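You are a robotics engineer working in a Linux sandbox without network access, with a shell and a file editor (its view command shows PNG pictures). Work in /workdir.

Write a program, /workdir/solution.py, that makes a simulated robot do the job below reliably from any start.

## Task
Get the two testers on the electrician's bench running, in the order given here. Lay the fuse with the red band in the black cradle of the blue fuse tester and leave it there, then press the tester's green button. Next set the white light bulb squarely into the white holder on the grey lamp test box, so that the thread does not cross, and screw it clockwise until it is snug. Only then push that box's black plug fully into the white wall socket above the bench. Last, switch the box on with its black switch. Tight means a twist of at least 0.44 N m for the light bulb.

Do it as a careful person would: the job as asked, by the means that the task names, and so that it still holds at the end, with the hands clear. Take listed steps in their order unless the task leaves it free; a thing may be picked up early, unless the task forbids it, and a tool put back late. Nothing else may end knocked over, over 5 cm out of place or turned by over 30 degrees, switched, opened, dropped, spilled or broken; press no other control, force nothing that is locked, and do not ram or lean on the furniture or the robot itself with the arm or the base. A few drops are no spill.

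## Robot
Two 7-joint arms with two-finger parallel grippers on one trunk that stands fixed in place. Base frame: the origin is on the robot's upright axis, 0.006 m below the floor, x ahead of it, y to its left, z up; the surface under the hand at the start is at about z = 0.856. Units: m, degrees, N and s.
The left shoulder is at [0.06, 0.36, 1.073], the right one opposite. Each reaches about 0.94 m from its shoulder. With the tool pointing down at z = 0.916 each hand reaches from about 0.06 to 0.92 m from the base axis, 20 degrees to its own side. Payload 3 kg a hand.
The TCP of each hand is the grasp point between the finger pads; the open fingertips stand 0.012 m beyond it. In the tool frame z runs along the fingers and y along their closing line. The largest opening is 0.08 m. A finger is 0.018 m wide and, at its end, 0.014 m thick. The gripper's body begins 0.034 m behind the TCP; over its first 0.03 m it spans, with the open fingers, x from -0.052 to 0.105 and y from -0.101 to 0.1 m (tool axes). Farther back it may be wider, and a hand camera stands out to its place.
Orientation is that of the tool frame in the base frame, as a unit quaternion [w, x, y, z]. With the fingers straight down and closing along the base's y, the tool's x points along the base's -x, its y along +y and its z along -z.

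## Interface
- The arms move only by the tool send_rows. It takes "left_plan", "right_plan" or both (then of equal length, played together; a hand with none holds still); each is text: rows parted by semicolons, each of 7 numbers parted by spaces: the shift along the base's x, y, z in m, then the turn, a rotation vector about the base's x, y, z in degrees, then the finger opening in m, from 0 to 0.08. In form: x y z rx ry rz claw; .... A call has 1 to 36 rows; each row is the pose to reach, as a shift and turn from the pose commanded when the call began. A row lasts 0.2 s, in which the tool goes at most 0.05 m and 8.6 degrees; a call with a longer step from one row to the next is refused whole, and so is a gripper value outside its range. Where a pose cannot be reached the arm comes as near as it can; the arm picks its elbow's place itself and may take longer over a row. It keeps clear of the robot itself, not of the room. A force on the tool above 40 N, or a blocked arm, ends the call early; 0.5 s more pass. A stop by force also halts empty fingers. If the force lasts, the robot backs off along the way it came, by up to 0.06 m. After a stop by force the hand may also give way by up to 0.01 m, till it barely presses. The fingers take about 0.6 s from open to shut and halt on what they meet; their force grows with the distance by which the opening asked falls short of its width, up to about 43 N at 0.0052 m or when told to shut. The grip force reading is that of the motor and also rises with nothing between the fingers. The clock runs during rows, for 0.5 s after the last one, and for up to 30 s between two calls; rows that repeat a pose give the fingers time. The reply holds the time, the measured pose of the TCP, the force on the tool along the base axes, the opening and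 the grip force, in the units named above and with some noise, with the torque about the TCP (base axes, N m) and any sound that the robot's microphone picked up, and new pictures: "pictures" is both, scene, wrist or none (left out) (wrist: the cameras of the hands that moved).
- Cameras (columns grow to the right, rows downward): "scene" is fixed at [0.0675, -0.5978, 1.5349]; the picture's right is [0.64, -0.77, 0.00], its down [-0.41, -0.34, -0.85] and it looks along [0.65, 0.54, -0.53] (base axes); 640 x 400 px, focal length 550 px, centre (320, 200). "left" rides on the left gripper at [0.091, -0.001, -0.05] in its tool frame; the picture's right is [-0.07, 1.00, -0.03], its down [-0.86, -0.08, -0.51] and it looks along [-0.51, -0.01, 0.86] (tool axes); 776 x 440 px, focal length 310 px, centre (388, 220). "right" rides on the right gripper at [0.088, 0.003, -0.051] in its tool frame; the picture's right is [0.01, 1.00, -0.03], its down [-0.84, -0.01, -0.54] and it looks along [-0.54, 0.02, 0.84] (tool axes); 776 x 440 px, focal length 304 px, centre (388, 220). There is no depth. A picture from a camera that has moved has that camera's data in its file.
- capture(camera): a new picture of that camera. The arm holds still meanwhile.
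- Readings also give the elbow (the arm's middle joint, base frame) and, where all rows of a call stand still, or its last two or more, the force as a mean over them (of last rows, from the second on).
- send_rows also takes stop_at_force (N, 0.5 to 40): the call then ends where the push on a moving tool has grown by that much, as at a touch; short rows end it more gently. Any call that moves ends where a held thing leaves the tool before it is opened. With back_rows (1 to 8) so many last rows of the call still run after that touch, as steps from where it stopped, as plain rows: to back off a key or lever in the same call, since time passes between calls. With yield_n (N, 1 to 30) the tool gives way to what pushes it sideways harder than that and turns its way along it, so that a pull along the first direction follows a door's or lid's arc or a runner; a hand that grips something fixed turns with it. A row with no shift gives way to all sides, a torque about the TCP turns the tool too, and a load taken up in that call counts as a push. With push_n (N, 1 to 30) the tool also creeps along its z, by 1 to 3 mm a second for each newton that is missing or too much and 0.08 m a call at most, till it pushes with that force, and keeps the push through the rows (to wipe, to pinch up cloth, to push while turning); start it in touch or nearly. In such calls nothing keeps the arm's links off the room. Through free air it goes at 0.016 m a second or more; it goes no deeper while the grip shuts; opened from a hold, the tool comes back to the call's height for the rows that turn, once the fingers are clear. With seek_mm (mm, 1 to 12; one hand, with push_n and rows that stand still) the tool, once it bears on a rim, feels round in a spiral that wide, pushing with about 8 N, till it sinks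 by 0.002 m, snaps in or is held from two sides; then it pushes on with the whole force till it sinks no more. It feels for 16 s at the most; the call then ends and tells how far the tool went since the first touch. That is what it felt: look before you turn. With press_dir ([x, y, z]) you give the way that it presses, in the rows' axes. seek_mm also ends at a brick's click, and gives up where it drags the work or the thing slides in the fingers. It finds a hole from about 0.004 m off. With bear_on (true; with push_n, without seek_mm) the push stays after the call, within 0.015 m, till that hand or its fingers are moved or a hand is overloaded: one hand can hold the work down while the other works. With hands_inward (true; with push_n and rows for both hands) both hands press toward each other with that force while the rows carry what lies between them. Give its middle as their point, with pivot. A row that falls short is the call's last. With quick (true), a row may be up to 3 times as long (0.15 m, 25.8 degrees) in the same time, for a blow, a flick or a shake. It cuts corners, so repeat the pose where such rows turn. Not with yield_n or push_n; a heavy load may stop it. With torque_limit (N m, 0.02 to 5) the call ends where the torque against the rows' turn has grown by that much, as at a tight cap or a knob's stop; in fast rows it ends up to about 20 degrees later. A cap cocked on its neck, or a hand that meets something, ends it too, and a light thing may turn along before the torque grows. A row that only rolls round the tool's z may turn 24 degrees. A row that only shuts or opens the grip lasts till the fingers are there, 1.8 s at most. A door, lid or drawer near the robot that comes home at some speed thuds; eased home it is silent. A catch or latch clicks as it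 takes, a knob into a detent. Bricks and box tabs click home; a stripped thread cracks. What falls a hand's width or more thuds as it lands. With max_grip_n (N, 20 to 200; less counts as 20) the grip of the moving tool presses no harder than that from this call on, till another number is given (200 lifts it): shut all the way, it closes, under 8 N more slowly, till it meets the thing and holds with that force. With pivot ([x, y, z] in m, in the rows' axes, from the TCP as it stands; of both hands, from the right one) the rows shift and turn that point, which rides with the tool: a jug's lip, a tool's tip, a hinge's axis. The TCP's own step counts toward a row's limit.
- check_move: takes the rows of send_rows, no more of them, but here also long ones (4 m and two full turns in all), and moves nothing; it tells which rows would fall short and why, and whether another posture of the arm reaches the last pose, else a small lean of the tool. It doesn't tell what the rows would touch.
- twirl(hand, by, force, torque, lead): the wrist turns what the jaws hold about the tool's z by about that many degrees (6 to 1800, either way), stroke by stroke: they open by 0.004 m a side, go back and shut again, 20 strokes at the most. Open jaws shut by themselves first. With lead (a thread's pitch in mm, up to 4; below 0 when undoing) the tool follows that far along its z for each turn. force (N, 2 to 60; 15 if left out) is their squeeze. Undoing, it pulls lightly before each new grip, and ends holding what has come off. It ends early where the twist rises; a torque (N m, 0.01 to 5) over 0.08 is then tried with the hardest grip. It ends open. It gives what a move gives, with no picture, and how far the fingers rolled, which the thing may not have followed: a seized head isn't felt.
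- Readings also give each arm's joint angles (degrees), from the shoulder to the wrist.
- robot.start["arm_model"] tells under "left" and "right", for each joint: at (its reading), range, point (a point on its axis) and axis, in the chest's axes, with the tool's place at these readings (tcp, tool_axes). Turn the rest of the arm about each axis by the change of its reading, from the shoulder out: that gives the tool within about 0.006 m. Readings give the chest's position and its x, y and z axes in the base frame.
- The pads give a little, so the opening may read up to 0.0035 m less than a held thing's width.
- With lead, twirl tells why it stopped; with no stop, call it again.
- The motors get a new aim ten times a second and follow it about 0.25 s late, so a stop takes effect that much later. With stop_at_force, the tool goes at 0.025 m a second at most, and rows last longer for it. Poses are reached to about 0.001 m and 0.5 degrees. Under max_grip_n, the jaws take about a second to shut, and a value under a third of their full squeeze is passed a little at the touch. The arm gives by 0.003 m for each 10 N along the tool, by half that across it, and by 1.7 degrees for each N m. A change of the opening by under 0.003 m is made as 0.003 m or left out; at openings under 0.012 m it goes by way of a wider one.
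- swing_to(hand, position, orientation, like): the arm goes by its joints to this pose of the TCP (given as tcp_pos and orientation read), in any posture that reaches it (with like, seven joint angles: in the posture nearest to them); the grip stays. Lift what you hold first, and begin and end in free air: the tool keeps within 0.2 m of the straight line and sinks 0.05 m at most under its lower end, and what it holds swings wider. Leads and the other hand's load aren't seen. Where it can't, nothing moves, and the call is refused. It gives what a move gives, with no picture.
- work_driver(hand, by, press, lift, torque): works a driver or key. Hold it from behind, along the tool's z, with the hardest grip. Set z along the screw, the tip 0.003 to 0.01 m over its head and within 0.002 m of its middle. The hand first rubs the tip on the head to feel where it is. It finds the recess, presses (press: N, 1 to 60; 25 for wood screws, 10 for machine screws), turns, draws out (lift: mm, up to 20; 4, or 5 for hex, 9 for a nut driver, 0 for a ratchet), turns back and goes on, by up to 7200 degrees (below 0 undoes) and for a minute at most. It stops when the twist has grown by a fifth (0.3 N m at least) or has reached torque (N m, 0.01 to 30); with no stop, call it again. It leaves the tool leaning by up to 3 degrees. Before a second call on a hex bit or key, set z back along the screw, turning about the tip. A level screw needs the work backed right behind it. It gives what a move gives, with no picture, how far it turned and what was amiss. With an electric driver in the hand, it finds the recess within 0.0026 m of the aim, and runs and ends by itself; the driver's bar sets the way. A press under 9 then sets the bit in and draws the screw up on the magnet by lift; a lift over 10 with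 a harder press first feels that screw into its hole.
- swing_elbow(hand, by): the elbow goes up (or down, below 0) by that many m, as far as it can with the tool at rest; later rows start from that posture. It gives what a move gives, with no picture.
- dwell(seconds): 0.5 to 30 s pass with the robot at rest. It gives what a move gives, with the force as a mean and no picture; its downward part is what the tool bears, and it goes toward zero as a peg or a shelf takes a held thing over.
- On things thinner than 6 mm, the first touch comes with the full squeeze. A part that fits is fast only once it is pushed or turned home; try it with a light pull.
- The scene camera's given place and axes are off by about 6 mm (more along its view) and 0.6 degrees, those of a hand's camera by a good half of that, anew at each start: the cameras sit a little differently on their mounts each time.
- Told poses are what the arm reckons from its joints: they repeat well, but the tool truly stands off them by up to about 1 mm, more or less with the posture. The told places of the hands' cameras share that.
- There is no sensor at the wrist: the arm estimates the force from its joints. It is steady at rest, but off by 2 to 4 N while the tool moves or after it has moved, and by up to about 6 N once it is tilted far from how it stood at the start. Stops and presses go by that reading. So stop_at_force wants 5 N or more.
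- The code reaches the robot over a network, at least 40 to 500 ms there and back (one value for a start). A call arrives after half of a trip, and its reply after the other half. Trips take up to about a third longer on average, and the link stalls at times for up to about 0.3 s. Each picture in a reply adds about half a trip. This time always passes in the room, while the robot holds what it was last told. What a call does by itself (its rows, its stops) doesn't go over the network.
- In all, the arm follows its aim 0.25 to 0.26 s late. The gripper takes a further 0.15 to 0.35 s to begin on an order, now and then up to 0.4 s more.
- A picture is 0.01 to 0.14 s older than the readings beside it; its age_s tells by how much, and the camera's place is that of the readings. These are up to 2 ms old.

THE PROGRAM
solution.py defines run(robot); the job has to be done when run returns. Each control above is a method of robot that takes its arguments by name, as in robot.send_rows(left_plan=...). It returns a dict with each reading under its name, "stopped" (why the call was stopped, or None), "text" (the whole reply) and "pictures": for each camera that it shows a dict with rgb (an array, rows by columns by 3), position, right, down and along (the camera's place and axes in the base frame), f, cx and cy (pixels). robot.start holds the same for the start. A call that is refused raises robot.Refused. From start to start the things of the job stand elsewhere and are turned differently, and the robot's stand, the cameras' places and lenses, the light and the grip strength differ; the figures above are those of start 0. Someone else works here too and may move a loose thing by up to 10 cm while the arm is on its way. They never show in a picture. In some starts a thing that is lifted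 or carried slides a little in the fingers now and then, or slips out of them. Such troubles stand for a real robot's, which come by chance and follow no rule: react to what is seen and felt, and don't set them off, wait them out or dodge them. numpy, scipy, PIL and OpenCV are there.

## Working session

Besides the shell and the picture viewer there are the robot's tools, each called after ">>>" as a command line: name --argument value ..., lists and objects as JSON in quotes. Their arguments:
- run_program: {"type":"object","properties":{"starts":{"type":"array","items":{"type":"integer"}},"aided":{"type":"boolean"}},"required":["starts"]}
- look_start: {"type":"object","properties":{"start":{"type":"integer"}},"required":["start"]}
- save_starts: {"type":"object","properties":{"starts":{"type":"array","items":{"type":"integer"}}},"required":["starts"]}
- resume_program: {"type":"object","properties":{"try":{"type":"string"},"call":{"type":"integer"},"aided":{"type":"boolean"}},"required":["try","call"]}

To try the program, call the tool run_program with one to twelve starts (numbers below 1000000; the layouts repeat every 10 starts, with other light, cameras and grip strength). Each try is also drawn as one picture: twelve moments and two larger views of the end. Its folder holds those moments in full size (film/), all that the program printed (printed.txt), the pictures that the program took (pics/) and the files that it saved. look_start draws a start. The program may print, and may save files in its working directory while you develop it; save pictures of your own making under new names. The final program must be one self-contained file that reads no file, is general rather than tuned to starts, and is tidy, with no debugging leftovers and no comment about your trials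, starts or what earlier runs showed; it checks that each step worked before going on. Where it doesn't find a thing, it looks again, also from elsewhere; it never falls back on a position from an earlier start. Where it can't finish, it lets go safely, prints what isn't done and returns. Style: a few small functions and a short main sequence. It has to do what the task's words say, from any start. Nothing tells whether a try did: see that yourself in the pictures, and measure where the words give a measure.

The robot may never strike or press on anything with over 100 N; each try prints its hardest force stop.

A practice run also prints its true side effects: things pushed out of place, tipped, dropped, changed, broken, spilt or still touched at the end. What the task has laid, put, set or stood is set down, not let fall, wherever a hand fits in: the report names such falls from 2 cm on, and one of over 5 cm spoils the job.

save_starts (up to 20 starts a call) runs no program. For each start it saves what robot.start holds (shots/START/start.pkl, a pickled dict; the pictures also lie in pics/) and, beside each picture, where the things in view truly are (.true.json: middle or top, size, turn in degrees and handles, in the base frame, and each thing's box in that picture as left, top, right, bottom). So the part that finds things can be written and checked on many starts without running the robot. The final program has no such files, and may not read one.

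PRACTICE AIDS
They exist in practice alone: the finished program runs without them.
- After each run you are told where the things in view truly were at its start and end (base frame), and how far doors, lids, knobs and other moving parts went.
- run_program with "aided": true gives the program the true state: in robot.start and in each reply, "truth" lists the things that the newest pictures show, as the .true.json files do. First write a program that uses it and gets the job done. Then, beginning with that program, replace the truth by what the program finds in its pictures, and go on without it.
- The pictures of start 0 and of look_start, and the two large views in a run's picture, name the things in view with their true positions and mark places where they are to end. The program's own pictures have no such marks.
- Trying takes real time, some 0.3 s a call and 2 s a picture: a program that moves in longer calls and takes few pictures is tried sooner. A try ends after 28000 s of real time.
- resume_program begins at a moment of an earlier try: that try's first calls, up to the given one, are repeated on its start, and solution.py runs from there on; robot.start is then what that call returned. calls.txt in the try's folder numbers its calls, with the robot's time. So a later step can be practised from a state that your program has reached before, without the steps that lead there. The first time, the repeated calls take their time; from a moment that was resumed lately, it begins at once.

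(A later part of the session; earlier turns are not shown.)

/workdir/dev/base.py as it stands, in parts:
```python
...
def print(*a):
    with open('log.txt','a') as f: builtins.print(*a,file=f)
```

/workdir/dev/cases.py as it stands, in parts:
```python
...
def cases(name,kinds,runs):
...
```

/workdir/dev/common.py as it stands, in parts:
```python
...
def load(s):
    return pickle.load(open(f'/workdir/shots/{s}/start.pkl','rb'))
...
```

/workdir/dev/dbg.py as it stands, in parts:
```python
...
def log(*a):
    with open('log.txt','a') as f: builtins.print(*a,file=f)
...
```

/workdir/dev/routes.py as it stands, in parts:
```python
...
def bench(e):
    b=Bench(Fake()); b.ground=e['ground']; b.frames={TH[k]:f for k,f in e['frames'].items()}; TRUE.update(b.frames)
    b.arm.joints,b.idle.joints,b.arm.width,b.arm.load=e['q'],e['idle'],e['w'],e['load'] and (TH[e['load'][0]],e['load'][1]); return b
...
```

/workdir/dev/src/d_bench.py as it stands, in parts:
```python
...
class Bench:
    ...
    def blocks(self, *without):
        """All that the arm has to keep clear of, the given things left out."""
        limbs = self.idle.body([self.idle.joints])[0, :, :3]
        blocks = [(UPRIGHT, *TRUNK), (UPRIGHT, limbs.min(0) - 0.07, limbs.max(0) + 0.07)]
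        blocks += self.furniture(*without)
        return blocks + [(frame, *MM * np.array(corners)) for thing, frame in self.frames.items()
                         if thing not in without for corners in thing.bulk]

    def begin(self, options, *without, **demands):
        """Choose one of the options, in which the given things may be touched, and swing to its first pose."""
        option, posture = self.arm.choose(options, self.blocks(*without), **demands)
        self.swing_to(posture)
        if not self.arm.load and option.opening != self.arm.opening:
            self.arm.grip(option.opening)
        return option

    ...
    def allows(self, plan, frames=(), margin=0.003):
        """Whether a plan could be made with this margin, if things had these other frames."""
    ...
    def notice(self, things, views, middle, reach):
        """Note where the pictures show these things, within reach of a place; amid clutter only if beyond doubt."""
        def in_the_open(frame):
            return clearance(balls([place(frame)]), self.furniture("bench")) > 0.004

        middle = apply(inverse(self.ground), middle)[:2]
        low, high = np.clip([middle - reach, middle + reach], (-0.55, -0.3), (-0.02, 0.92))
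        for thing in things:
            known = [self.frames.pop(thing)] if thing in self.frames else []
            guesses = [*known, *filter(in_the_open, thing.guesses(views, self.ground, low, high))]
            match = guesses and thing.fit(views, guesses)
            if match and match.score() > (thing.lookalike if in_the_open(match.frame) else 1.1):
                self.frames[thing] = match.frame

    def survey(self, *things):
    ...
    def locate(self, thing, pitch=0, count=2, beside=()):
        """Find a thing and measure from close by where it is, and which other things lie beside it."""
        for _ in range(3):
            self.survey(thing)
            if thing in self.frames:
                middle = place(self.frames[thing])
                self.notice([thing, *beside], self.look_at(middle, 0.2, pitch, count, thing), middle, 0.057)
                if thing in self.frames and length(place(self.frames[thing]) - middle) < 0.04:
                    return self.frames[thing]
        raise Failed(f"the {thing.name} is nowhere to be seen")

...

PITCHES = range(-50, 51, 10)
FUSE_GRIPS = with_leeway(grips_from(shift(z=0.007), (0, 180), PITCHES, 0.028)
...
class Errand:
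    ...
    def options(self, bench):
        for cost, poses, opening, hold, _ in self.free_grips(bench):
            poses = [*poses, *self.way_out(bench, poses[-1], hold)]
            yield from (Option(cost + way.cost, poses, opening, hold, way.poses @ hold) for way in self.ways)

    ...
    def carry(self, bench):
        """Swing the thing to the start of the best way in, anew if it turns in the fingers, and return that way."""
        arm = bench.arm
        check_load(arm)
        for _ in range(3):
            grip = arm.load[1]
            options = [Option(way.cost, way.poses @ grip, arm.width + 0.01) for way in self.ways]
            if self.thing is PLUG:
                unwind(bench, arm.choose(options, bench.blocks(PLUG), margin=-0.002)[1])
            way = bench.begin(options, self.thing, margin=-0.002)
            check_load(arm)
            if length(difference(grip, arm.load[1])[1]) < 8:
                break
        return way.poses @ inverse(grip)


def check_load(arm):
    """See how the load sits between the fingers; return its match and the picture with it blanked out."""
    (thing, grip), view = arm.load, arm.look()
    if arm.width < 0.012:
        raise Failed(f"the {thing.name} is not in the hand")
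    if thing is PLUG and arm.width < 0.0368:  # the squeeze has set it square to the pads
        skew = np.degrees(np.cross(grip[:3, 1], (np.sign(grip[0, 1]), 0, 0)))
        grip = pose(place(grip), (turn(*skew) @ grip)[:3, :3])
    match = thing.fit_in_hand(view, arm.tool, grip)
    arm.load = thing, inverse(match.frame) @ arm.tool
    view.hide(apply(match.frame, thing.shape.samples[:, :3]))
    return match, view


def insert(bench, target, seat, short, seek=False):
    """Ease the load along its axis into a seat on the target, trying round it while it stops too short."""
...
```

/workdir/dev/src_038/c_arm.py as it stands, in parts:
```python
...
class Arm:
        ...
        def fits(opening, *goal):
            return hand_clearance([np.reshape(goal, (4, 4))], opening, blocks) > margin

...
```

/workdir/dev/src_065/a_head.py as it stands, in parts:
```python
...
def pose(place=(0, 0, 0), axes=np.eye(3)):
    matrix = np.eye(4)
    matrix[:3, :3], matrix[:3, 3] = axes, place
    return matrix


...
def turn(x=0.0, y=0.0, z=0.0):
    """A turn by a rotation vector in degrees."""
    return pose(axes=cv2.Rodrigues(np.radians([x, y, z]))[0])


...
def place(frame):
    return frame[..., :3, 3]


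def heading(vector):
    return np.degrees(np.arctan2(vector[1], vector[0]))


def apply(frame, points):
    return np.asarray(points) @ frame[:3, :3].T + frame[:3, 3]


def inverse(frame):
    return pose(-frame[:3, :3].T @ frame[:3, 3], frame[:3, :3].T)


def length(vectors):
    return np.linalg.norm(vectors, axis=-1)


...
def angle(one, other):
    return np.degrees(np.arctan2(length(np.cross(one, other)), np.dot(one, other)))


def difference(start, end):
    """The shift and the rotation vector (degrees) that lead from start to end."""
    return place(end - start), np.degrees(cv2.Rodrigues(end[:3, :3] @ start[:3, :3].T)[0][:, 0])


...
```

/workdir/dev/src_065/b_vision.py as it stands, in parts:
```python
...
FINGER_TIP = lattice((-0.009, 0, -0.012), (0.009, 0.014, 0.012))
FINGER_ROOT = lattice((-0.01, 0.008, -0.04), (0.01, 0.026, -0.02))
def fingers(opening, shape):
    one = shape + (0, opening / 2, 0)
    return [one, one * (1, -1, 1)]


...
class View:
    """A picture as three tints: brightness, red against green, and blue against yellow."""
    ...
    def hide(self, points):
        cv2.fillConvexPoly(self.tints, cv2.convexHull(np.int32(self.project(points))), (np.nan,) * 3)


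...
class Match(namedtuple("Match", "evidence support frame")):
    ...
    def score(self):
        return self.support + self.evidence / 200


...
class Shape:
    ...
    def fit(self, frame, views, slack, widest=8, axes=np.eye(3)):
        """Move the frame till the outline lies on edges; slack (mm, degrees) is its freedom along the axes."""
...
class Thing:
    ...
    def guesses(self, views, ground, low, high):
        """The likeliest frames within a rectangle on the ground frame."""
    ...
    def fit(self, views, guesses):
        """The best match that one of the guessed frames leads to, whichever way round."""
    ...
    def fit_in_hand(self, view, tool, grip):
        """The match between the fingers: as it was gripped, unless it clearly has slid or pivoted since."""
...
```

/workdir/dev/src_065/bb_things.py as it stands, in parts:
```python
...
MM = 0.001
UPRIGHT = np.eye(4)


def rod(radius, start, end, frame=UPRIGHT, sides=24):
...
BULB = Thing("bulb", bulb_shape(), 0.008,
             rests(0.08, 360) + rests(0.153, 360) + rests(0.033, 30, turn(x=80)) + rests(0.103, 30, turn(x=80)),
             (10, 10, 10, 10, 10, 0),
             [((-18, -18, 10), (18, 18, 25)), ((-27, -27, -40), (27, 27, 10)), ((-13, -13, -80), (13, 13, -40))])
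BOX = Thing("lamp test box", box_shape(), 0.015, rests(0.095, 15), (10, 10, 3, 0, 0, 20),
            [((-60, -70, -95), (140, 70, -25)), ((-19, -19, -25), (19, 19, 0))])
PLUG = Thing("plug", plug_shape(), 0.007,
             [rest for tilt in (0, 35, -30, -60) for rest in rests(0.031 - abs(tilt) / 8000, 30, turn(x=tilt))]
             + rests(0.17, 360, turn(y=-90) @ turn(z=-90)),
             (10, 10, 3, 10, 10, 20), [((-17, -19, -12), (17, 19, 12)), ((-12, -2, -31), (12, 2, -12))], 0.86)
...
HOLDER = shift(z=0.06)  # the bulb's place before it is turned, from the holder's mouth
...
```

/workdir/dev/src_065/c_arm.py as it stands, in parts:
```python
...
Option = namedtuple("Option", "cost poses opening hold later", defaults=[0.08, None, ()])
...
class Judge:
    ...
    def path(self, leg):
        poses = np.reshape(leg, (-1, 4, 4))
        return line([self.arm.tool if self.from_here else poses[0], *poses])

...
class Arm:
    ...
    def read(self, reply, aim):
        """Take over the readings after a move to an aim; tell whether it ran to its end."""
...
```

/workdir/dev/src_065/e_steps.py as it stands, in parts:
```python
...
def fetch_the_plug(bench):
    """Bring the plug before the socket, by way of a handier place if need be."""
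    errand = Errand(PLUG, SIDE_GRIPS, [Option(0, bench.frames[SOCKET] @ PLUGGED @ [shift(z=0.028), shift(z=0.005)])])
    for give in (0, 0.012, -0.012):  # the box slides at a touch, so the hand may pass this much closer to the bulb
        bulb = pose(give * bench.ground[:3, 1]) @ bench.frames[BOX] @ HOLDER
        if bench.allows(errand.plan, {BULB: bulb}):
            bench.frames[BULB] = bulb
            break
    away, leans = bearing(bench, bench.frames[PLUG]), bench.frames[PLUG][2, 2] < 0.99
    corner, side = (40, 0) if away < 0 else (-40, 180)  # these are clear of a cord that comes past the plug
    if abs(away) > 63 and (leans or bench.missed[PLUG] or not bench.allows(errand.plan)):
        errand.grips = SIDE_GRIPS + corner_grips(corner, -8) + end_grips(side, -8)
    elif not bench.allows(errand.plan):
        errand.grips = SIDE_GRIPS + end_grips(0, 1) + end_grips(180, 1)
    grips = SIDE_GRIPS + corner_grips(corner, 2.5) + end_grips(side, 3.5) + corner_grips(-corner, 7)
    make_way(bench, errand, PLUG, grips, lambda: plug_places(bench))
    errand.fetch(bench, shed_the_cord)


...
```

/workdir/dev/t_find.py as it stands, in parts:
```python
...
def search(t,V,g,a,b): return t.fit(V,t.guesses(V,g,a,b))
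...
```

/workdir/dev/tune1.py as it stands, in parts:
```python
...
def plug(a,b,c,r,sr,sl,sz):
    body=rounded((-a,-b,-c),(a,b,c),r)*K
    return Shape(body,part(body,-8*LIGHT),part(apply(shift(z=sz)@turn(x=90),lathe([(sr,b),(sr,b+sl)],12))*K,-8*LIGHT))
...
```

```bash
cd /workdir; cp -r dev/src dev/src_067; dev/pp plug 2 12 3 13 6 16 26 36 8 18 28 | cut -c1-200; python3 - <<'E'
import sys; sys.path.insert(0,'dev'); from sub import *
sub('d','''            yield from (Option(cost + way.cost, poses, opening, hold, way.poses @ hold) for way in self.ways)''','''            for way in self.ways:
                settled = way.poses[::-1] @ squared(hold) if self.thing is PLUG else []
                yield Option(cost + way.cost, poses, opening, hold, [*way.poses @ hold, *settled])''')
sub('d','''    if thing is PLUG and arm.width < 0.0368:  # the squeeze has set it square to the pads
        skew = np.degrees(np.cross(grip[:3, 1], (np.sign(grip[0, 1]), 0, 0)))
        grip = pose(place(grip), (turn(*skew) @ grip)[:3, :3])
    match = thing.fit_in_hand(view, arm.tool, grip)''','''    match = thing.fit_in_hand(view, arm.tool, squared(grip) if thing is PLUG and arm.width < 0.0368 else grip)''')
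sub('d','''PITCHES = range(''','''def squared(hold):
    """What becomes of a skewed hold on the plug's sides once the squeeze has set them flat against the pads."""
    skew = np.degrees(np.cross(hold[:3, 1], (np.sign(hold[0, 1]), 0, 0)))
    return pose(place(hold), (turn(*skew) @ hold)[:3, :3]) if length(skew) < 20 else hold


PITCHES = range(''')
sub('e','(0, 0.012, -0.012)','(0, 0.012, -0.012, 0.022, -0.022)')
E
echo; dev/pp plug 2 12 3 13 6 16 26 36 8 18 28 | cut -c1-200
```

```text
ok  2 plug [c1.8 39/30/+0.5>24/90/-0.0 gap28/9 o52 1s] shed -4 39/30/+0.5 <L44 r1.00 s3 d4 0s> calls 25 2s
ok  12 plug [c1.8 39/30/+0.5>24/90/-0.0 gap28/9 o52 1s] shed -4 39/30/+0.5 <L44 r1.00 s3 d5 0s> calls 26 2s
ok  13 plug [c3.0 40/44/-0.6>-11/60/+0.9 gap8/32 o50 0s] shed 24 40/44/-0.6 <L149 r1.00 s5 d6 0s> calls 29 2s
ok  3 plug [c3.0 40/44/-0.6>-11/60/+0.9 gap8/32 o50 0s] shed 24 40/44/-0.6 <L382 r1.00 s7 d7 2s> calls 30 4s
ok  6 plug [c2.2 55/17/-0.2>12/100/-1.0 gap14/10 o50 0s] shed -108 55/17/-0.2 <L61 r1.00 s4 d6 0s> calls 26 2s
ok  16 plug [c2.2 55/17/-0.2>12/100/-1.0 gap14/10 o50 0s] shed -108 55/17/-0.2 <L61 r1.00 s4 d6 0s> calls 27 2s
ok  26 plug [c2.2 55/17/-0.2>12/100/-1.0 gap14/10 o50 0s] shed -108 55/17/-0.2 <L61 r1.00 s4 d6 0s> calls 27 2s
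ok  36 plug [c2.2 55/17/-0.2>12/100/-1.0 gap14/10 o50 0s] shed -108 55/17/-0.2 <L61 r1.00 s4 d6 0s> calls 27 2s
ok  18 plug <432 r0.88 s4 d6 1s> [c5.5 12/41/+0.6>7/50/-0.8 gap8/17 o50 0s] shed -108 12/41/+0.6 <L2681 r0.48 s8 d6 12s> calls 29 15s
ok  8 plug [c5.5 12/41/+0.6>7/50/-0.8 gap8/17 o50 0s] shed -108 12/41/+0.6 <L3409 r0.38 s8 d8 20s> calls 33 21s
ok  28 plug [c5.5 12/41/+0.6>7/50/-0.8 gap8/17 o50 0s] shed -108 12/41/+0.6 <L3409 r0.38 s8 d8 20s> calls 33 22s

ok  2 plug [c1.8 39/30/+0.5>24/90/-0.0 gap28/9 o52 1s] shed -4 39/30/+0.5 <L44 r1.00 s3 d4 0s> calls 25 2s
ok  12 plug [c1.8 39/30/+0.5>24/90/-0.0 gap28/9 o52 1s] shed -4 39/30/+0.5 <L44 r1.00 s3 d5 0s> calls 26 2s
ok  13 plug [c3.0 40/44/-0.6>-3/60/+0.9 gap8/32 o50 0s] shed 24 40/44/-0.6 <L149 r1.00 s5 d6 0s> calls 29 2s
ok  3 plug [c3.0 40/44/-0.6>-3/60/+0.9 gap8/32 o50 0s] shed 24 40/44/-0.6 <L382 r1.00 s7 d7 1s> calls 30 4s
ok  6 plug [c3.6 19/22/-0.3>-2/110/-0.9 gap13/4 o50 1s] shed -108 19/22/-0.3 <L452 r1.00 s7 d8 1s> calls 30 4s
ok  16 plug [c3.6 19/22/-0.3>-2/110/-0.9 gap13/4 o50 1s] shed -108 19/22/-0.3 <L459 r1.00 s7 d8 1s> calls 30 4s
ok  26 plug [c3.6 19/22/-0.3>-2/110/-0.9 gap13/4 o50 1s] shed -108 19/22/-0.3 <L548 r0.88 s5 d8 1s> calls 28 4s
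ok  36 plug [c3.6 19/22/-0.3>-2/110/-0.9 gap13/4 o50 1s] shed -108 19/22/-0.3 <L416 r1.00 s7 d8 1s> calls 30 3s
ok  18 plug <432 r0.88 s4 d6 1s> [c4.0 23/40/+0.6>-2/50/-0.8 gap5/7 o50 0s] shed -108 23/40/+0.6 <L2021 r0.61 s12 d4 8s> calls 31 12s
ok  8 plug [c5.5 12/41/+0.6>-2/50/-0.8 gap8/7 o50 0s] shed -108 12/41/+0.6 <L3401 r0.38 s8 d8 18s> calls 33 20s
ok  28 plug [c5.5 12/41/+0.6>-2/50/-0.8 gap8/7 o50 0s] shed -108 12/41/+0.6 <L3401 r0.38 s8 d8 18s> calls 33 20s
```

```bash
cd /workdir; python3 - <<'E'
import sys; sys.path.insert(0,'dev'); from sub import *
sub('e','''    for give in (0, 0.012, -0.012, 0.022, -0.022):  # the box slides at a touch, so the hand may pass this much closer to the bulb
        bulb = pose(give * bench.ground[:3, 1]) @ bench.frames[BOX] @ HOLDER
        if bench.allows(errand.plan, {BULB: bulb}):''','''    for plan, give in product((errand.plan_plainly, errand.plan), (0, 0.018, -0.018)):
        bulb = pose(give * bench.ground[:3, 1]) @ bench.frames[BOX] @ HOLDER  # the box slides aside at a touch
        if bench.allows(plan, {BULB: bulb}):''')
sub('d','''        for _ in range(3):
            grip = arm.load[1]''','''        for margin in (-0.002, -0.012, -0.012):
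            grip = arm.load[1]''')
sub('d','''bench.blocks(PLUG), margin=-0.002)[1])
            way = bench.begin(options, self.thing, margin=-0.002)''','''bench.blocks(PLUG), margin=margin)[1])
            way = bench.begin(options, self.thing, margin=margin)''')
E
dev/pp plug 0 1 2 3 4 5 6 7 8 9 13 14 18 19 | cut -c1-250;  A='## plug_in' W=150 dev/lg 066_start116 '^[!]|FAILED|chose|fit plug|held|slide|seek|confirm plug' | sed -n 14,75p
```

```text
ok  0 plug [c0.8 62/30/-0.5>7/60/+0.9 gap27/33 o50 1s] shed 3 62/30/-0.5 <L30 r1.00 s3 d4 0s> calls 24 2s
ok  1 plug [c6.5 -7/24/+0.3>-2/110/+0.9 gap8/7 o50 0s] shed -3 -31/62/+0.8 <L93 r1.00 s5 d6 0s> calls 29 2s
ok  2 plug [c1.8 39/30/+0.5>24/90/-0.0 gap28/9 o52 1s] shed -4 39/30/+0.5 <L44 r1.00 s3 d4 0s> calls 25 2s
ok  3 plug [c3.0 40/44/-0.6>-3/60/+0.9 gap8/32 o50 0s] shed 24 40/44/-0.6 <L382 r1.00 s7 d7 1s> calls 30 3s
ok  5 plug [c1.4 -62/21/-0.3>-4/70/+0.9 gap11/24 o50 1s] shed 16 -68/14/+0.1 <L223 r1.00 s6 d7 1s> calls 28 4s
ok  6 plug [c2.9 20/21/-0.3>-2/110/-0.9 gap9/8 o50 1s] shed -108 20/21/-0.3 <L317 r1.00 s6 d8 1s> calls 28 3s
ok  7 plug [c-7.2 -13/40/-0.6>-25/90/-0.0 gap5/37 o52 0s] shed -22 48/71/-0.0 <L69 r1.00 s4 d4 0s> <L183 r1.00 s5 d5 0s> calls 31 6s
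ok  4 plug [c8.0 6/30/-0.4>-24/30/-0.4 gap19/34 o74 0s] <L38 r1.00 s3 d2 0s> put plug [-0.11  0.01] -16 [c-7.4 27/32/+0.4>-20/90/+0.0 gap24/34 o52 1s] shed -65 -45/51/+0.5 <L135 r1.00 s5 d8 0s> calls 48 17s
ok  9 plug [c2.1 62/50/+0.8>6/40/-0.6 gap14/17 o50 1s] shed 69 62/50/+0.8 <L70 r1.00 s4 d4 0s> calls 23 2s
ok  13 plug [c3.0 40/44/-0.6>-3/60/+0.9 gap8/32 o50 0s] shed 24 40/44/-0.6 <L149 r1.00 s5 d6 0s> calls 29 2s
ok  14 plug [c8.0 6/30/-0.4>-24/30/-0.4 gap19/34 o74 0s] <L38 r1.00 s3 d2 0s> put plug [-0.11  0.01] -16 [c-7.8 105/23/+0.2>15/90/-0.0 gap23/36 o52 1s] shed -65 2/36/-0.1 <L58 r1.00 s4 d6 0s> calls 45 15s
ok  8 plug [c5.5 12/41/+0.6>-2/50/-0.8 gap8/13 o50 0s] shed -108 12/41/+0.6 <L5519 r0.20 s10 d8 23s> calls 29 25s
ok  18 plug <432 r0.88 s4 d6 1s> [c4.0 23/40/+0.6>-2/50/-0.8 gap5/12 o50 0s] shed -108 23/40/+0.6 <L3534 r0.38 s8 d5 13s> calls 28 16s
ok  19 plug [c7.8 21/30/-0.5>6/30/-0.5 gap27/31 o74 1s] <L12 r1.00 s2 d1 0s> put plug [-0.09 -0.14] 140 [c-7.1 -34/35/-0.6>41/90/-0.0 gap21/36 o52 1s] shed 9 0/45/-0.6 <L153 r1.00 s5 d7 0s> calls 44 17s
# chose cost 0.2 -1/2/-0.0 -> -1/2/-0.0 gap 33 open 0.046
# chose cost 0.2 -1/2/-0.0 -> -1/2/-0.0 gap 33 open 0.046
#40 [202] held plug sup 0.51 ev 20 err [-1.2 0.6 1.4] yaw -92 tilt 0.3 (true -91 2)
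# slide [-0.1 -0.7 -0.4] [-0.1 0.1 -0.4] w 0.0357
!203 r t 357.1 [0.6737, -0.5051, 0.8953] F [0.0, -1.2, 0.6] M [0.22, -0.11, -0.15] w 0.0357 {'force': 6} 
#41 [214] fit plug sup 0.53 ev 77 err [-2. -5.2 -3.3] yaw -119 tilt 25.6 (true -129 65)
# chose cost -5.9 64/41/0.6 -> 12/90/-0.0 gap 10 13 open 0.052
#42 [219] confirm plug sup 0.50 ev 25 err [-1.1 -4.7 -2.] yaw -117 tilt 25.7 (true -129 65)
#! FAILED the right hand finds no clear way
#43 [223] held plug sup 0.28 ev -3 err [-2.7 -6.2 -2.] yaw -118 tilt 25.5 (true -127 64)
# slide [-0.9 0.6 -1.6] [-0.1 -0. 0.1] w 0.04
# chose cost 0.0 12/90/-0.0 -> 12/90/-0.0 gap 12 open 0.050
# chose cost 0.0 12/90/-0.0 -> 12/90/-0.0 gap 12 open 0.050
#44 [230] held plug sup 0.30 ev -1 err [-2.3 -5.7 -0.3] yaw -94 tilt 89.6 (true -55 88)
# slide [1. -0.5 -1.2] [0.6 0. -0.1] w 0.04
#45 [231] held plug sup 0.34 ev 2 err [-3.4 -5.2 -0.3] yaw -93 tilt 89.2 (true -55 88)
# slide [0.7 0.1 -1.] [0.4 0.1 -0.] w 0.04
!233 r t 403.4 [0.7575, -0.4453, 1.0275] F [-5.6, 1.1, -2.2] M [-0.12, -0.28, -0.67] w 0.04 {'force': 6} 
.234 r t 420.3 [0.7621, -0.45, 1.0301] F [-10.7, 1.1, -4.8] M [-0.09, -0.26, -0.32] w 0.0395 {'push_n': 12, 'seek_mm': 6} 
#47 [235] held plug sup 0.25 ev -5 err [-2.5 -7.8 0.9] yaw -89 tilt 89.3 (true -45 86)
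# slide [-0.7 -0.6 -1.8] [0.3 0. -0.1] w 0.0395
#48 [237] held plug sup 0.28 ev -2 err [-2.9 -7.7 1.] yaw -90 tilt 89.7 (true -45 87)
# slide [-0.3 0.2 -0.3] [0. -0. -0.] w 0.0395
!239 r t 424.3 [0.7574, -0.4466, 1.0315] F [-4.8, 0.3, -3.1] M [-0.17, -0.5, -0.51] w 0.0395 {'force': 6} 
!240 r t 443.4 [0.77, -0.456, 1.0254] F [-3.8, -0.2, -0.5] M [-0.06, -0.02, -0.21] w 0.0395 {'push_n': 12, 'seek_mm': 6} 
#50 [241] held plug sup 0.33 ev 2 err [0. -12.9 -0.5] yaw -85 tilt 89.0 (true -28 92)
# slide [-3.1 -0. -3.3] [0. -0. 0.] w 0.0395
#51 [256] fit plug sup 0.44 ev 14 err [130.4 43.8 -8.5] yaw 42 tilt 72.4 (true -42 157)
#52 [265] fit plug sup 0.70 ev 53 err [-1.8 -1.1 -16.1] yaw 162 tilt 26.1 (true -42 157)
#53 [276] fit plug sup 0.56 ev 88 err [-5.5 -5.1 -17.4] yaw 140 tilt 25.8 (true -42 157)
#54 [290] fit plug sup 0.55 ev 85 err [-5.2 -4.9 -17.5] yaw 140 tilt 25.1 (true -42 157)
#! FAILED the plug is not fully in
#55 [303] fit plug sup 0.55 ev 85 err [-5.5 -5. -17.5] yaw 140 tilt 25.3 (true -42 157)
# chose cost 1.0 57/15/-0.3 -> -3/50/0.8 gap 27 23 open 0.050
#56 [306] confirm plug sup 0.46 ev 15 err [-5.3 -4.6 -17.5] yaw 140 tilt 25.3 (true -42 157)
#57 [310] held plug sup 0.44 ev 11 err [-4.2 -5.7 -16.7] yaw 141 tilt 25.1 (true -40 156)
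# slide [-0.2 -0.5 -0.6] [0.5 -0.3 -0.4] w 0.036
# chose cost 0.0 -4/50/0.8 -> -4/50/0.8 gap 22 open 0.046
# chose cost 0.0 -4/50/0.8 -> -4/50/0.8 gap 22 open 0.046
#58 [318] held plug sup 0.42 ev 10 err [18.3 0.2 -0.4] yaw -94 tilt 89.5 (true 86 92)
# slide [-0.6 -0.3 0.] [-0.3 -0.4 0.2] w 0.036
#59 [319] held plug sup 0.41 ev 9 err [18.6 0.5 -1.2] yaw -94 tilt 89.6 (true 86 92)
# slide [0.3 -0.3 0.1] [0. 0.1 -0.] w 0.036
!321 r t 580.3 [0.7618, -0.4272, 1.025] F [-4.3, 2.6, -2.8] M [-0.34, -0.21, -0.09] w 0.036 {'force': 6} 
.322 r t 600.9 [0.7728, -0.4293, 1.033] F [-9.3, 3.1, -2.1] M [-0.25, -0.38, -0.14] w 0.036 {'push_n': 12, 'seek_mm': 6} 
#61 [323] held plug sup 0.40 ev 8 err [18.5 -0.6 0.4] yaw -94 tilt 90.0 (true 87 91)
# slide [0.3 0.6 -0.4] [-0.5 0. 0.4] w 0.036
#62 [337] fit plug sup 0.46 ev 14 err [74.7 85.1 2.1] yaw 46 tilt 38.1 (true 125 49)
#63 [345] fit plug sup 0.57 ev 69 err [-0.1 -0.4 -2.5] yaw 119 tilt 49.1 (true 125 49)
#64 [356] fit plug sup 0.69 ev 137 err [-0.1 0.6 0.7] yaw 125 tilt 47.8 (true 125 49)
#65 [365] fit plug sup 0.67 ev 131 err [0.3 0.4 0.4] yaw 124 tilt 48.3 (true 125 49)
#! FAILED the plug is not fully in
#66 [375] fit plug sup 0.70 ev 141 err [0.1 0.6 0.5] yaw 125 tilt 47.3 (true 125 49)
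# chose cost 3.0 83/31/-0.3 -> 18/42/0.6 gap 17 11 open 0.050
#67 [378] confirm plug sup 0.70 ev 40 err [0.6 1. 0.3] yaw 125 tilt 47.5 (true 125 49)
#68 [382] held plug sup 0.49 ev 15 err [0.2 0.2 0.4] yaw 119 tilt 41.3 (true 121 43)
# slide [0.6 0.1 -0.8] [13.5 0.5 0.5] w 0.0367
# chose cost 0.0 -3/40/0.6 -> -3/40/0.6 gap 11 open 0.047
# chose cost 0.0 -3/40/0.6 -> -3/40/0.6 gap 11 open 0.047
#69 [389] held plug sup 0.66 ev 29 err [0.2 0.1 0.6] yaw -95 tilt 90.5 (true -96 91)
# slide [-0.4 -1.9 -0.2] [-2.5 0.4 0.4] w 0.0365
#70 [390] held plug sup 0.52 ev 18 err [0.2 0.4 0.4] yaw -94 tilt 90.5 (true -96 90)
```

```bash
cd /workdir; cat dev/cases.py dev/t_fit.py dev/dbg2.py | cut -c1-240; cat dev/fits.py | cut -c1-240
```

```text
"""recorded fits of the runs, with the truth at that time"""
import sys; sys.path.insert(0,'/workdir/dev')
import os; os.environ['OMP_NUM_THREADS']=os.environ['OPENBLAS_NUM_THREADS']='1'
from vis import *
NAME={'red fuse':'red fuse','blue fuse':'blue fuse','yellow fuse':'yellow fuse','bulb':'light bulb','plug':'lamp test box plug','lamp test box':'lamp test box','fuse tester':'fuse cradle','wall socket':'lamp test box socket'}
class C: pass
def cases(name,kinds,runs):
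    for d in sorted(sum((glob.glob('/workdir/runs/%s*'%r) for r in runs),[])):
        if not os.path.exists(d+'/fits.pkl'): continue
        L=logof(d)
        for i,(kind,n,fr,V) in enumerate(pickle.load(open(d+'/fits.pkl','rb'))):
            if n!=name or kind not in kinds: continue
            c=C(); c.id='%s#%d'%(d.split('/')[-1].replace('_start','_'),i); c.kind=kind; c.frame=fr; c.views=[]
            for k,cm in V:
                p=L[k]; v=View(p,cm); v.rgb=p['rgb']; v.tool=toolof(p); v.width=p['reply'][p['side']+'_gripper_width']
                for f in fingers(v.width-0.001,1.1*np.vstack([FINGER_TIP,FINGER_ROOT])): v.hide(apply(v.tool,f))
                c.views.append(v)
            T=L[V[-1][0]]['truth']; c.t=T.get(NAME[name]); c.T=T
            t=L[-1]['truth'].get('lamp test box socket')
            if t is None or c.t is None: continue
            c.ground=pose(t['centre'])@turn(z=t['yaw']+90)@shift(-.011,0,-.17)
            yield c
"""python3 dev/t_fit.py SRCDIR runs.. : refit the recorded fits; supports, scores and errors"""
import sys; sys.path.insert(0,'/workdir/dev')
import cases as CS
from cases import *
for f in sorted(glob.glob('/workdir/dev/%s/[ab]*.py'%sys.argv[1])): exec(open(f).read())
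for th,off in ((PLUG,-.0095),(BULB,-.0265),(FUSE,0),(BOX,None),(TESTER,None),(SOCKET,None)):
    R=[]; W=[]
    for c in CS.cases(th.name,['fit'],sys.argv[2:]):
        m=th.fit(c.views,[c.frame]); near=length(place(c.views[0].camera-c.frame))<.32
        e=1000*(length(apply(m.frame,(0,0,off))-c.t['centre']) if off is not None else length(place(m.frame-c.frame)))
        t=abs(angle(m.frame[:3,2],(0,0,1))-c.t.get('tilt',0)) if off is not None else 0
        (R if e<20 else W).append((near,m.support,m.evidence,m.score(),e,t))
    R=np.array(R)
    for near in(0,1):
        X=R[R[:,0]==near]
        if len(X): print(th.name,'near' if near else 'far',len(X),'sup',np.percentile(X[:,1],[0,5,50]).round(2),'ev',np.percentile(X[:,2],[0,5,50]).round(),'score',np.percentile(X[:,3],[0,5,50]).round(2),'err',np.percentile(X[:,4],[50,90,10
    if W: print('   wrong',[(round(w[1],2),round(w[3],2)) for w in np.array(W).tolist() if w[1]>.4],flush=True)

# ---- more debug hooks: errors against the truth
def _true(name):
    T=TRUTH
    try:
        if name.endswith(' fuse'): t=T[name]; return np.array(t['centre']),t
        if name=='fuse tester': t=T['fuse cradle']; return apply(pose(t['top'])@turn(z=t['yaw']+90),(.085,-.046,.008)),t
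        if name=='bulb': t=T['light bulb']; return np.array(t['centre']),t
        if name=='lamp test box': t=T['lamp test box']; return apply(pose(t['centre'])@turn(z=t['yaw']),(-.04,0,.0475)),t
        if name=='plug': t=T['lamp test box plug']; return np.array(t['centre']),t
        if name=='wall socket': t=T['lamp test box socket']; return apply(pose(t['centre'])@turn(z=t['yaw']+90),(-.011,0,0)),t
    except KeyError: pass
    return None,None
def _err(thing,F):
    p,t=_true(thing.name); c=apply(F,{'bulb':(0,0,-.0265),'plug':(0,0,-.0095)}.get(thing.name,(0,0,0)))
    s='yaw %.0f tilt %.1f'%(heading(F[:,0]),angle(F[:3,2],(0,0,1)))
    return f'{c.round(3)} {s}' if p is None else f'err {((c-p)*1000).round(1)} {s} (true {t["yaw"]:.0f} {t.get("tilt")})'
FITS=[]; _last=[None]
def _wrap(owner,name,after=None,before=None):
    f=owner[name] if isinstance(owner,dict) else getattr(owner,name)
    def g(*a,**k):
        if before: before(*a,**k)
        r=f(*a,**k)
        if after: after(r,*a,**k)
        return r
    g.__name__=f.__name__; g.__doc__=f.__doc__
    if isinstance(owner,dict): owner[name]=g
    else: setattr(owner,name,g)
_G=globals()
def _m(): m=_last[0]; return 'sup %.2f ev %.0f'%(m.support,m.evidence)
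def _note(kind,thing,F,n=1):
    FITS.append((kind,thing.name,F,[(len(LOG)-n+i,_cams[len(LOG)-n+i]) for i in range(n)])); log(f'#{len(FITS)-1} [{SPY.n}]',kind,thing.name,_m(),_err(thing,F))
_cams={}
def _tool(T): return 'head %.0f lean %.0f xz %.1f'%(heading(T[:,2]) if T[2,2]>-.999 else heading(-T[:,0]),angle(T[:3,2],(0,0,-1)),T[2,0])
_wrap(Arm,'picture',lambda v,a:_cams.__setitem__(len(LOG)-1,v.camera))
_wrap(Shape,'fit',lambda r,*a,**k:_last.__setitem__(0,r))
_wrap(_G,'best_of',lambda r,*a:_last.__setitem__(0,r))
_wrap(Arm,'calibrate',lambda r,a:log('# calib',a.side,_m(),(place(a.mount_error)*1000).round(1)))
_wrap(Thing,'fit',lambda r,t,v,g:_note('fit',t,r.frame,len(v)))
_confirm=Bench.confirm
def _c(b,t,v,*a):
    try: return _confirm(b,t,v,*a)
    finally: _note('confirm',t,_last[0].frame)
Bench.confirm=_c
_grip=[None]
def _held(r,arm):
    t,grip=arm.load[0],_grip[0]; _last[0]=r[0]
    _note('held',t,_last[0].frame); mv,sp=difference(inverse(grip),inverse(arm.tool)@_last[0].frame); log('#    slide',(mv*1000).round(1),sp.round(1),'w',arm.width)
_wrap(_G,'check_load',_held,lambda arm:_grip.__setitem__(0,arm.load[1]))
_wrap(_G,'twist',lambda r,*a:log('# twisted %.0f'%r))
def _glow(r,v,m):
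    l=v.sample(v.project(m+lathe([(0.014,-0.005),(0.014,0.012)]))[None])[0]@LIGHT; l=l[np.isfinite(l)]; log('# glows',r,len(l),'%.2f %.3f'%(l.mean(),l.std()/l.mean()))
_wrap(View,'glows',_glow)
def _chosen(r,arm,options,blocks,*a,**k):
    o=r[0]
    if len(o.poses)>1 and 'patience' not in k: log('# chose','cost %.1f'%o.cost,_tool(o.poses[1]),'->',_tool([*o.poses,*o.later][-1]),'gap',*('%.0f'%(1000*hand_clearance(line([P[0],*P]),o.opening,blocks)) for P in(o.poses,o.later) if len(P)
_wrap(Arm,'choose',_chosen)
for _n in ('find_the_bench','lay_the_fuse','press_the_button','fit_the_bulb','make_room_at_the_box','set_down','plug_in','switch_on'):
    if _n in _G: _wrap(_G,_n,before=lambda *a,_n=_n,**k:(log('##',_n,'call',SPY.n,'cpu %.0f'%time.process_time()),setattr(SPY,'tag',_n)))
STEPS=[_G[s.__name__] for s in STEPS]
_route=Arm.route
def _r(arm,goal,lack):
    n=[0,1]
    def l(s,rigour): n[:]=n[0]+1,rigour; return lack(s,rigour)
    S=_route(arm,goal,l)
    if n[1]<.7: log('# route',n[0],'rigour %.2f'%n[1],len(S))
    return S
Arm.route=_r
_quiet=[0]
_wrap(Bench,'allows',lambda r,*a:(_quiet.__setitem__(0,0),log('. allows',r)),lambda *a:_quiet.__setitem__(0,1))
_wrap(Failed,'__init__',before=lambda s,*a:_quiet[0] or log('#! FAILED',*a))
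_run2=run
def run(robot):
    try: _run2(robot)
    finally: pickle.dump(FITS,open('fits.pkl','wb'))
"""python3 dev/fits.py RUN_startN fit.. [RUN_startN fit..] -> /tmp/m.png"""
import sys; sys.path.insert(0,'/workdir/dev')
from vis import *
TH={t.name:t for t in globals().values() if isinstance(t,Thing)}; ims=[]
for a in sys.argv[1:]:
    if 'start' in a: d=sorted(glob.glob('/workdir/runs/%s*'%a))[0]; L=logof(d); F=pickle.load(open(d+'/fits.pkl','rb')); continue
    kind,n,fr,V=F[int(a)]
    for k,c in V:
        v=View(L[k],c); v.rgb=L[k]['rgb']; ims.append(overlay(v,TH[n].shape,fr,380,1.15 if n in('fuse tester','lamp test box') else 1.5,0.7,f'#{a} p{k} {kind} {n}'))
save('/tmp/m.png',grid(ims,min(4,len(ims))))
```

```bash
cd /workdir; cat > dev/oddset.py <<'E'
"""collect close plug fits -> /tmp/odd.pkl (odd poses or wrong fits) and /tmp/plain.pkl"""
import sys; sys.path.insert(0,'/workdir/dev')
from cases import *
from collections import Counter
odd=[];plain=[];seen=Counter()
for c in cases('plug',['fit'],['03','04','05','06','07','08']):
    t=c.t; p=np.array(t['centre'])
    if len(c.views)<3 or max(length(place(v.camera)-p) for v in c.views)>.36 or p[2]-c.ground[2,3]>.14: continue
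    if length(apply(c.frame,(0,0,-.0095))-p)>.06: continue
    key=(c.id.split('#')[0],round(t['tilt']/10),round(t['yaw']/15)); seen[key]+=1
    if seen[key]>2: continue
    e=1000*length(apply(c.frame,(0,0,-.0095))-p); bad=e>5 or abs(angle(c.frame[:3,2],(0,0,1))-t['tilt'])>8
    rec=dict(id=c.id,t=t,old=c.frame,ground=c.ground,pics=[dict(rgb=v.rgb,f=v.focal,cx=v.centre[0]+.5,cy=v.centre[1]+.5,camera=v.camera,tool=v.tool,width=v.width) for v in c.views])
    if bad or t['tilt']>55: odd.append(rec)
    elif c.id>'059' and seen[key]==1: plain.append(rec)
pickle.dump(odd,open('/tmp/odd.pkl','wb')); pickle.dump(plain,open('/tmp/plain.pkl','wb')); print(len(odd),len(plain))
E
time python3 dev/oddset.py; cat > dev/t_odd.py <<'E'
"""python3 dev/t_odd.py odd|plain : the close search for the plug, as notice does it"""
import sys,time; sys.path.insert(0,'/workdir/dev')
from cases import *
R=[]
for c in pickle.load(open('/tmp/%s.pkl'%sys.argv[1],'rb')):
    V=[]
    for p in c['pics']:
        v=View(p,p['camera']); V.append(v)
        for f in fingers(p['width']-0.001,1.1*np.vstack([FINGER_TIP,FINGER_ROOT])): v.hide(apply(p['tool'],f))
    t=c['t']; mid=apply(inverse(c['ground']),place(c['old']))[:2]; low,high=np.clip([mid-.057,mid+.057],(-.55,-.3),(-.02,.92)); t0=time.time()
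    m=PLUG.fit(V,list(PLUG.guesses(V,c['ground'],low,high))); f=m.frame
    e=1000*length(apply(f,(0,0,-.0095))-t['centre']); dt=angle(f[:3,2],(0,0,1))-t['tilt']; ok=e<5 and abs(dt)<8; R.append((ok,m.support,m.evidence,m.score(),time.time()-t0))
    if not ok or sys.argv[1]=='odd' and len(sys.argv)>2 or m.score()<1.1: print('ok ' if ok else 'BAD',c['id'],'true %.0f/%.0f'%(t['yaw'],t['tilt']),'sup %.2f ev %.0f score %.2f err %.1f dt %.0f dy %.0f'%(m.support,m.evidence,m.score(),e,dt,(heading(f[:,0])-t['yaw']+180)%360-180))
R=np.array(R); print(sys.argv[1],len(R),'ok',R[:,0].sum(),'score ok',np.percentile(R[R[:,0]>0,3],[0,10,50]).round(2),'time %.1f'%R[:,4].mean())
E
(python3 dev/t_odd.py odd v > /tmp/o1 & python3 dev/t_odd.py plain > /tmp/o2; wait; cat /tmp/o1 /tmp/o2)
```

```text
27 55
ok  035_3#48 true 112/90 sup 0.59 ev 101 score 1.09 err 0.7 dt 1 dy -1
ok  035_3#49 true 112/90 sup 0.71 ev 160 score 1.51 err 0.7 dt 0 dy -1
ok  035_3#56 true 118/90 sup 0.67 ev 144 score 1.39 err 1.0 dt 1 dy -1
ok  035_6#30 true -151/62 sup 0.70 ev 148 score 1.44 err 0.7 dt 0 dy -1
BAD 035_6#31 true -151/62 sup 0.42 ev 30 score 0.57 err 6.5 dt -35 dy 14
ok  040_1#15 true -32/56 sup 0.55 ev 89 score 0.99 err 1.5 dt 1 dy -0
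ok  040_1#16 true -32/56 sup 0.65 ev 148 score 1.40 err 1.8 dt 0 dy 0
BAD 040_7#15 true -22/70 sup 0.39 ev 21 score 0.49 err 13.5 dt -53 dy 14
BAD 040_7#17 true -22/70 sup 0.40 ev 25 score 0.52 err 12.2 dt -58 dy 8
ok  043_7#25 true -94/57 sup 0.68 ev 161 score 1.48 err 1.0 dt 1 dy -1
ok  044_7#36 true -68/60 sup 0.59 ev 108 score 1.13 err 1.5 dt 1 dy 179
ok  044_7#37 true -68/60 sup 0.70 ev 157 score 1.49 err 1.6 dt 0 dy -1
ok  047_17#44 true -58/70 sup 0.67 ev 135 score 1.35 err 1.0 dt 0 dy -1
ok  047_17#46 true -58/70 sup 0.66 ev 134 score 1.33 err 1.1 dt 1 dy 0
BAD 047_27#31 true -50/65 sup 0.48 ev 57 score 0.77 err 14.6 dt -37 dy 17
BAD 047_27#33 true -50/65 sup 0.47 ev 54 score 0.74 err 6.8 dt -36 dy 6
ok  056_17#8 true -139/70 sup 0.48 ev 35 score 0.66 err 1.1 dt 1 dy 0
ok  056_17#10 true -139/70 sup 0.58 ev 90 score 1.02 err 0.4 dt 0 dy -1
BAD 059_27#29 true -43/61 sup 0.49 ev 68 score 0.83 err 7.5 dt -41 dy 13
BAD 059_27#31 true -43/61 sup 0.38 ev 17 score 0.46 err 10.4 dt -33 dy 36
BAD 066_116#41 true -129/65 sup 0.53 ev 78 score 0.92 err 6.5 dt -40 dy 10
BAD 066_116#53 true -42/157 sup 0.56 ev 88 score 1.00 err 19.0 dt -131 dy -178
BAD 066_116#54 true -42/157 sup 0.55 ev 85 score 0.98 err 18.9 dt -132 dy -178
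BAD 066_127#55 true -39/86 sup 0.43 ev 36 score 0.61 err 13.5 dt -75 dy 4
ok  066_127#57 true -39/86 sup 0.62 ev 127 score 1.25 err 1.1 dt 1 dy 12
BAD 067_128#19 true 132/90 sup 0.47 ev 51 score 0.72 err 10.0 dt -47 dy -79
ok  067_128#21 true 132/90 sup 0.76 ev 182 score 1.67 err 2.1 dt -0 dy 0
odd 27 ok 15.0 score ok [0.66 1.   1.35] time 2.5
ok  060_106#36 true -91/1 sup 0.56 ev 92 score 1.02 err 0.8 dt -0 dy 1
ok  066_123#27 true 113/12 sup 0.58 ev 98 score 1.07 err 0.4 dt -1 dy 1
plain 55 ok 55.0 score ok [1.02 1.21 1.46] time 2.4
real	0m20.305s
user	0m15.382s
sys	0m2.562s
```

```bash
cd /workdir; ls -la /tmp/odd.pkl /tmp/plain.pkl; diff -r dev/src_067 dev/src | head -60; sed -e 's/; f=m.frame$/\n    TUM=np.array([pose(axes=r) for r in Rotation.create_group("I").as_matrix()])\n    for _ in range(int(os.environ.get("N",1))):\n        if m.score()<1.2: m=PLUG.fit(V,m.frame@TUM)\n    f=m.frame/' dev/t_odd.py > /tmp/t_odd2.py; (N=1 python3 /tmp/t_odd2.py odd > /tmp/o1 & N=2 python3 /tmp/t_odd2.py odd v > /tmp/o2; wait; cat /tmp/o1 /tmp/o2)
```

```text
-rw-r--r-- 1 agent agent  83021231 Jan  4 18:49 /tmp/odd.pkl
-rw-r--r-- 1 agent agent 169118045 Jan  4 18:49 /tmp/plain.pkl
diff -r dev/src_067/d_bench.py dev/src/d_bench.py
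199a200,205
> def squared(hold):
>     """What becomes of a skewed hold on the plug's sides once the squeeze has set them flat against the pads."""
>     skew = np.degrees(np.cross(hold[:3, 1], (np.sign(hold[0, 1]), 0, 0)))
>     return pose(place(hold), (turn(*skew) @ hold)[:3, :3]) if length(skew) < 20 else hold
> 
> 
249c255,257
<             yield from (Option(cost + way.cost, poses, opening, hold, way.poses @ hold) for way in self.ways)
---
>             for way in self.ways:
>                 settled = way.poses[::-1] @ squared(hold) if self.thing is PLUG else []
>                 yield Option(cost + way.cost, poses, opening, hold, [*way.poses @ hold, *settled])
279c287
<         for _ in range(3):
---
>         for margin in (-0.002, -0.012, -0.012):
283,284c291,292
<                 unwind(bench, arm.choose(options, bench.blocks(PLUG), margin=-0.002)[1])
<             way = bench.begin(options, self.thing, margin=-0.002)
---
>                 unwind(bench, arm.choose(options, bench.blocks(PLUG), margin=margin)[1])
>             way = bench.begin(options, self.thing, margin=margin)
296,299c304
<     if thing is PLUG and arm.width < 0.0368:  # the squeeze has set it square to the pads
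<         skew = np.degrees(np.cross(grip[:3, 1], (np.sign(grip[0, 1]), 0, 0)))
<         grip = pose(place(grip), (turn(*skew) @ grip)[:3, :3])
<     match = thing.fit_in_hand(view, arm.tool, grip)
---
>     match = thing.fit_in_hand(view, arm.tool, squared(grip) if thing is PLUG and arm.width < 0.0368 else grip)
diff -r dev/src_067/e_steps.py dev/src/e_steps.py
124,126c124,126
<     for give in (0, 0.012, -0.012):  # the box slides at a touch, so the hand may pass this much closer to the bulb
<         bulb = pose(give * bench.ground[:3, 1]) @ bench.frames[BOX] @ HOLDER
<         if bench.allows(errand.plan, {BULB: bulb}):
---
>     for plan, give in product((errand.plan_plainly, errand.plan), (0, 0.018, -0.018)):
>         bulb = pose(give * bench.ground[:3, 1]) @ bench.frames[BOX] @ HOLDER  # the box slides aside at a touch
>         if bench.allows(plan, {BULB: bulb}):
ok  035_3#48 true 112/90 sup 0.59 ev 101 score 1.10 err 0.7 dt 1 dy -1
ok  040_1#15 true -32/56 sup 0.54 ev 88 score 0.98 err 1.5 dt 1 dy -0
ok  056_17#8 true -139/70 sup 0.48 ev 35 score 0.66 err 1.2 dt 1 dy 0
ok  056_17#10 true -139/70 sup 0.58 ev 90 score 1.03 err 0.4 dt 0 dy -1
odd 27 ok 27.0 score ok [0.66 1.07 1.35] time 3.9
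ok  035_3#48 true 112/90 sup 0.59 ev 101 score 1.09 err 0.7 dt 1 dy -1
ok  035_3#49 true 112/90 sup 0.71 ev 160 score 1.51 err 0.7 dt 0 dy -1
ok  035_3#56 true 118/90 sup 0.67 ev 144 score 1.39 err 1.0 dt 1 dy -1
ok  035_6#30 true -151/62 sup 0.70 ev 148 score 1.44 err 0.7 dt 0 dy -1
ok  035_6#31 true -151/62 sup 0.67 ev 133 score 1.34 err 0.6 dt 1 dy -1
ok  040_1#15 true -32/56 sup 0.54 ev 88 score 0.98 err 1.5 dt 1 dy -0
ok  040_1#16 true -32/56 sup 0.65 ev 148 score 1.40 err 1.8 dt 0 dy 0
ok  040_7#15 true -22/70 sup 0.64 ev 110 score 1.19 err 2.0 dt -2 dy -1
ok  040_7#17 true -22/70 sup 0.61 ev 104 score 1.13 err 2.4 dt -4 dy -0
ok  043_7#25 true -94/57 sup 0.68 ev 161 score 1.48 err 1.0 dt 1 dy -1
ok  044_7#36 true -68/60 sup 0.70 ev 165 score 1.53 err 1.6 dt 1 dy -0
ok  044_7#37 true -68/60 sup 0.70 ev 157 score 1.49 err 1.6 dt 0 dy -1
ok  047_17#44 true -58/70 sup 0.67 ev 135 score 1.35 err 1.0 dt 0 dy -1
ok  047_17#46 true -58/70 sup 0.66 ev 134 score 1.33 err 1.1 dt 1 dy 0
ok  047_27#31 true -50/65 sup 0.68 ev 161 score 1.48 err 0.8 dt -0 dy -2
ok  047_27#33 true -50/65 sup 0.68 ev 148 score 1.42 err 0.4 dt -1 dy -1
ok  056_17#8 true -139/70 sup 0.48 ev 35 score 0.66 err 1.2 dt 1 dy 0
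ok  056_17#10 true -139/70 sup 0.57 ev 89 score 1.02 err 0.4 dt 0 dy -1
ok  059_27#29 true -43/61 sup 0.65 ev 124 score 1.27 err 1.5 dt 2 dy -1
ok  059_27#31 true -43/61 sup 0.62 ev 113 score 1.19 err 1.3 dt -1 dy 0
ok  066_116#41 true -129/65 sup 0.72 ev 162 score 1.53 err 0.6 dt -2 dy 2
ok  066_116#53 true -42/157 sup 0.66 ev 126 score 1.29 err 0.7 dt -0 dy 1
ok  066_116#54 true -42/157 sup 0.67 ev 129 score 1.31 err 0.9 dt -0 dy 0
ok  066_127#55 true -39/86 sup 0.67 ev 158 score 1.46 err 1.1 dt 1 dy 3
ok  066_127#57 true -39/86 sup 0.62 ev 127 score 1.25 err 1.1 dt 1 dy 12
ok  067_128#19 true 132/90 sup 0.73 ev 174 score 1.60 err 1.8 dt 0 dy 2
ok  067_128#21 true 132/90 sup 0.76 ev 182 score 1.67 err 2.1 dt -0 dy 0
odd 27 ok 27.0 score ok [0.66 1.07 1.35] time 4.2
```

```bash
cd /workdir; cat > /tmp/t_ph.py <<'E'
import sys; sys.path.insert(0,'/workdir/dev')
from cases import *
TUM=np.array([pose(axes=r) for r in Rotation.create_group("I").as_matrix()]); n=0
for c in cases('plug',['fit'],['04','05','06'] if sys.argv[1]=='ph' else ['064','066']):
    t=c.t; p=np.array(t['centre'])
    if len(c.views)<3 or max(length(place(v.camera-c.frame)) for v in c.views)>.36: continue
    e=lambda f:1000*length(apply(f,(0,0,-.0095))-p)
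    if (e(c.frame)>40) if sys.argv[1]=='ph' else p[2]-c.ground[2,3]>.14:
        a=PLUG.fit(c.views,[c.frame]); m=PLUG.fit(c.views,a.frame@TUM); n+=1
        if sys.argv[1]=='ph' or e(m.frame)>3 or length(difference(a.frame,m.frame)[1])>5: print(c.id,*['| %.2f %.0f %.2f err %.1f'%(x.support,x.evidence,x.score(),e(x.frame)) for x in (a,m)])
print(n)
E
(python3 /tmp/t_ph.py ph > /tmp/o1 & python3 /tmp/t_ph.py in > /tmp/o2; wait; cat /tmp/o1 /tmp/o2)
```

```text
056_17#12 | 0.23 -3 0.21 err 162.7 | 0.43 10 0.47 err 168.7
066_116#51 | 0.45 14 0.52 err 137.2 | 0.52 18 0.61 err 136.6
066_116#62 | 0.44 12 0.50 err 113.6 | 0.45 15 0.53 err 114.2
3
21
```

```bash
cd /workdir; python3 - <<'E'
import sys; sys.path.insert(0,'dev'); from sub import *
sub('d','''            match = guesses and thing.fit(views, guesses)
''','''            match = guesses and thing.fit(views, guesses)
            if guesses and thing is PLUG and reach < 0.1:  # its cord may hold it any way up
                match = thing.fit(views, [match.frame @ pose(axes=axes) for axes in ALL_WAYS_UP])
''')
sub('bb','''UPRIGHT = np.eye(4)
''','''UPRIGHT = np.eye(4)
ALL_WAYS_UP = Rotation.create_group("I").as_matrix()
''')
E
cat > dev/seekstat.py <<'E'
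"""first seek of each run: depth before and after it, and the sideways move (plug axes at home)"""
import sys,re; sys.path.insert(0,'/workdir/dev')
from cases import *
for d in sorted(glob.glob('/workdir/runs/*')):
    n=d.split('/')[-1]
    if n<sys.argv[1] or not os.path.exists(d+'/fits.pkl'): continue
    t=open(d+'/log.txt').read(); m=re.search(r"#(\d+) .* held plug.*\n.*\n(?:#.*\n)*.* r t \S+ (\[.*?\]) F (\[.*?\]).*\n.* r t \S+ (\[.*?\]) F.*'force': 6.*\n.* r t \S+ (\[.*?\]) F.* w (\S+).*seek_mm.*\n.*\n#\d+ .*true (\S+) (\S+)\)",t)
    if not m: continue
    F=pickle.load(open(d+'/fits.pkl','rb')); k=int(m[1]); S=[f for f in F[:k+2] if f[1]=='wall socket'][-1][2]; S=([f[2] for f in F[:k] if f[:2]==('fit','wall socket')] or [S])[-1]
    a,f,b,c=(np.array(eval(m[i])) for i in(2,3,4,5)); R=S[:3,:3]; t0=re.search(r'true (\S+) (\S+)\)',m[0])
    print(n[:3],n[9:],'w',m[6],'proud %.1f -> %.1f'%tuple(26-1000*(p-a)@R[:,0] for p in(b,c)),'side',(1000*(c-b)@R)[1:].round(1),'F0',(f@R).round()[1:],'yaw %.0f>%.0f tilt %.0f>%.0f'%(float(t0[1])+90-heading(R[:,0]),float(m[7])+90-heading(R[:,0]),float(t0[2])-90,float(m[8])-90))
E
python3 dev/seekstat.py 059
```

```text
(no output)
```

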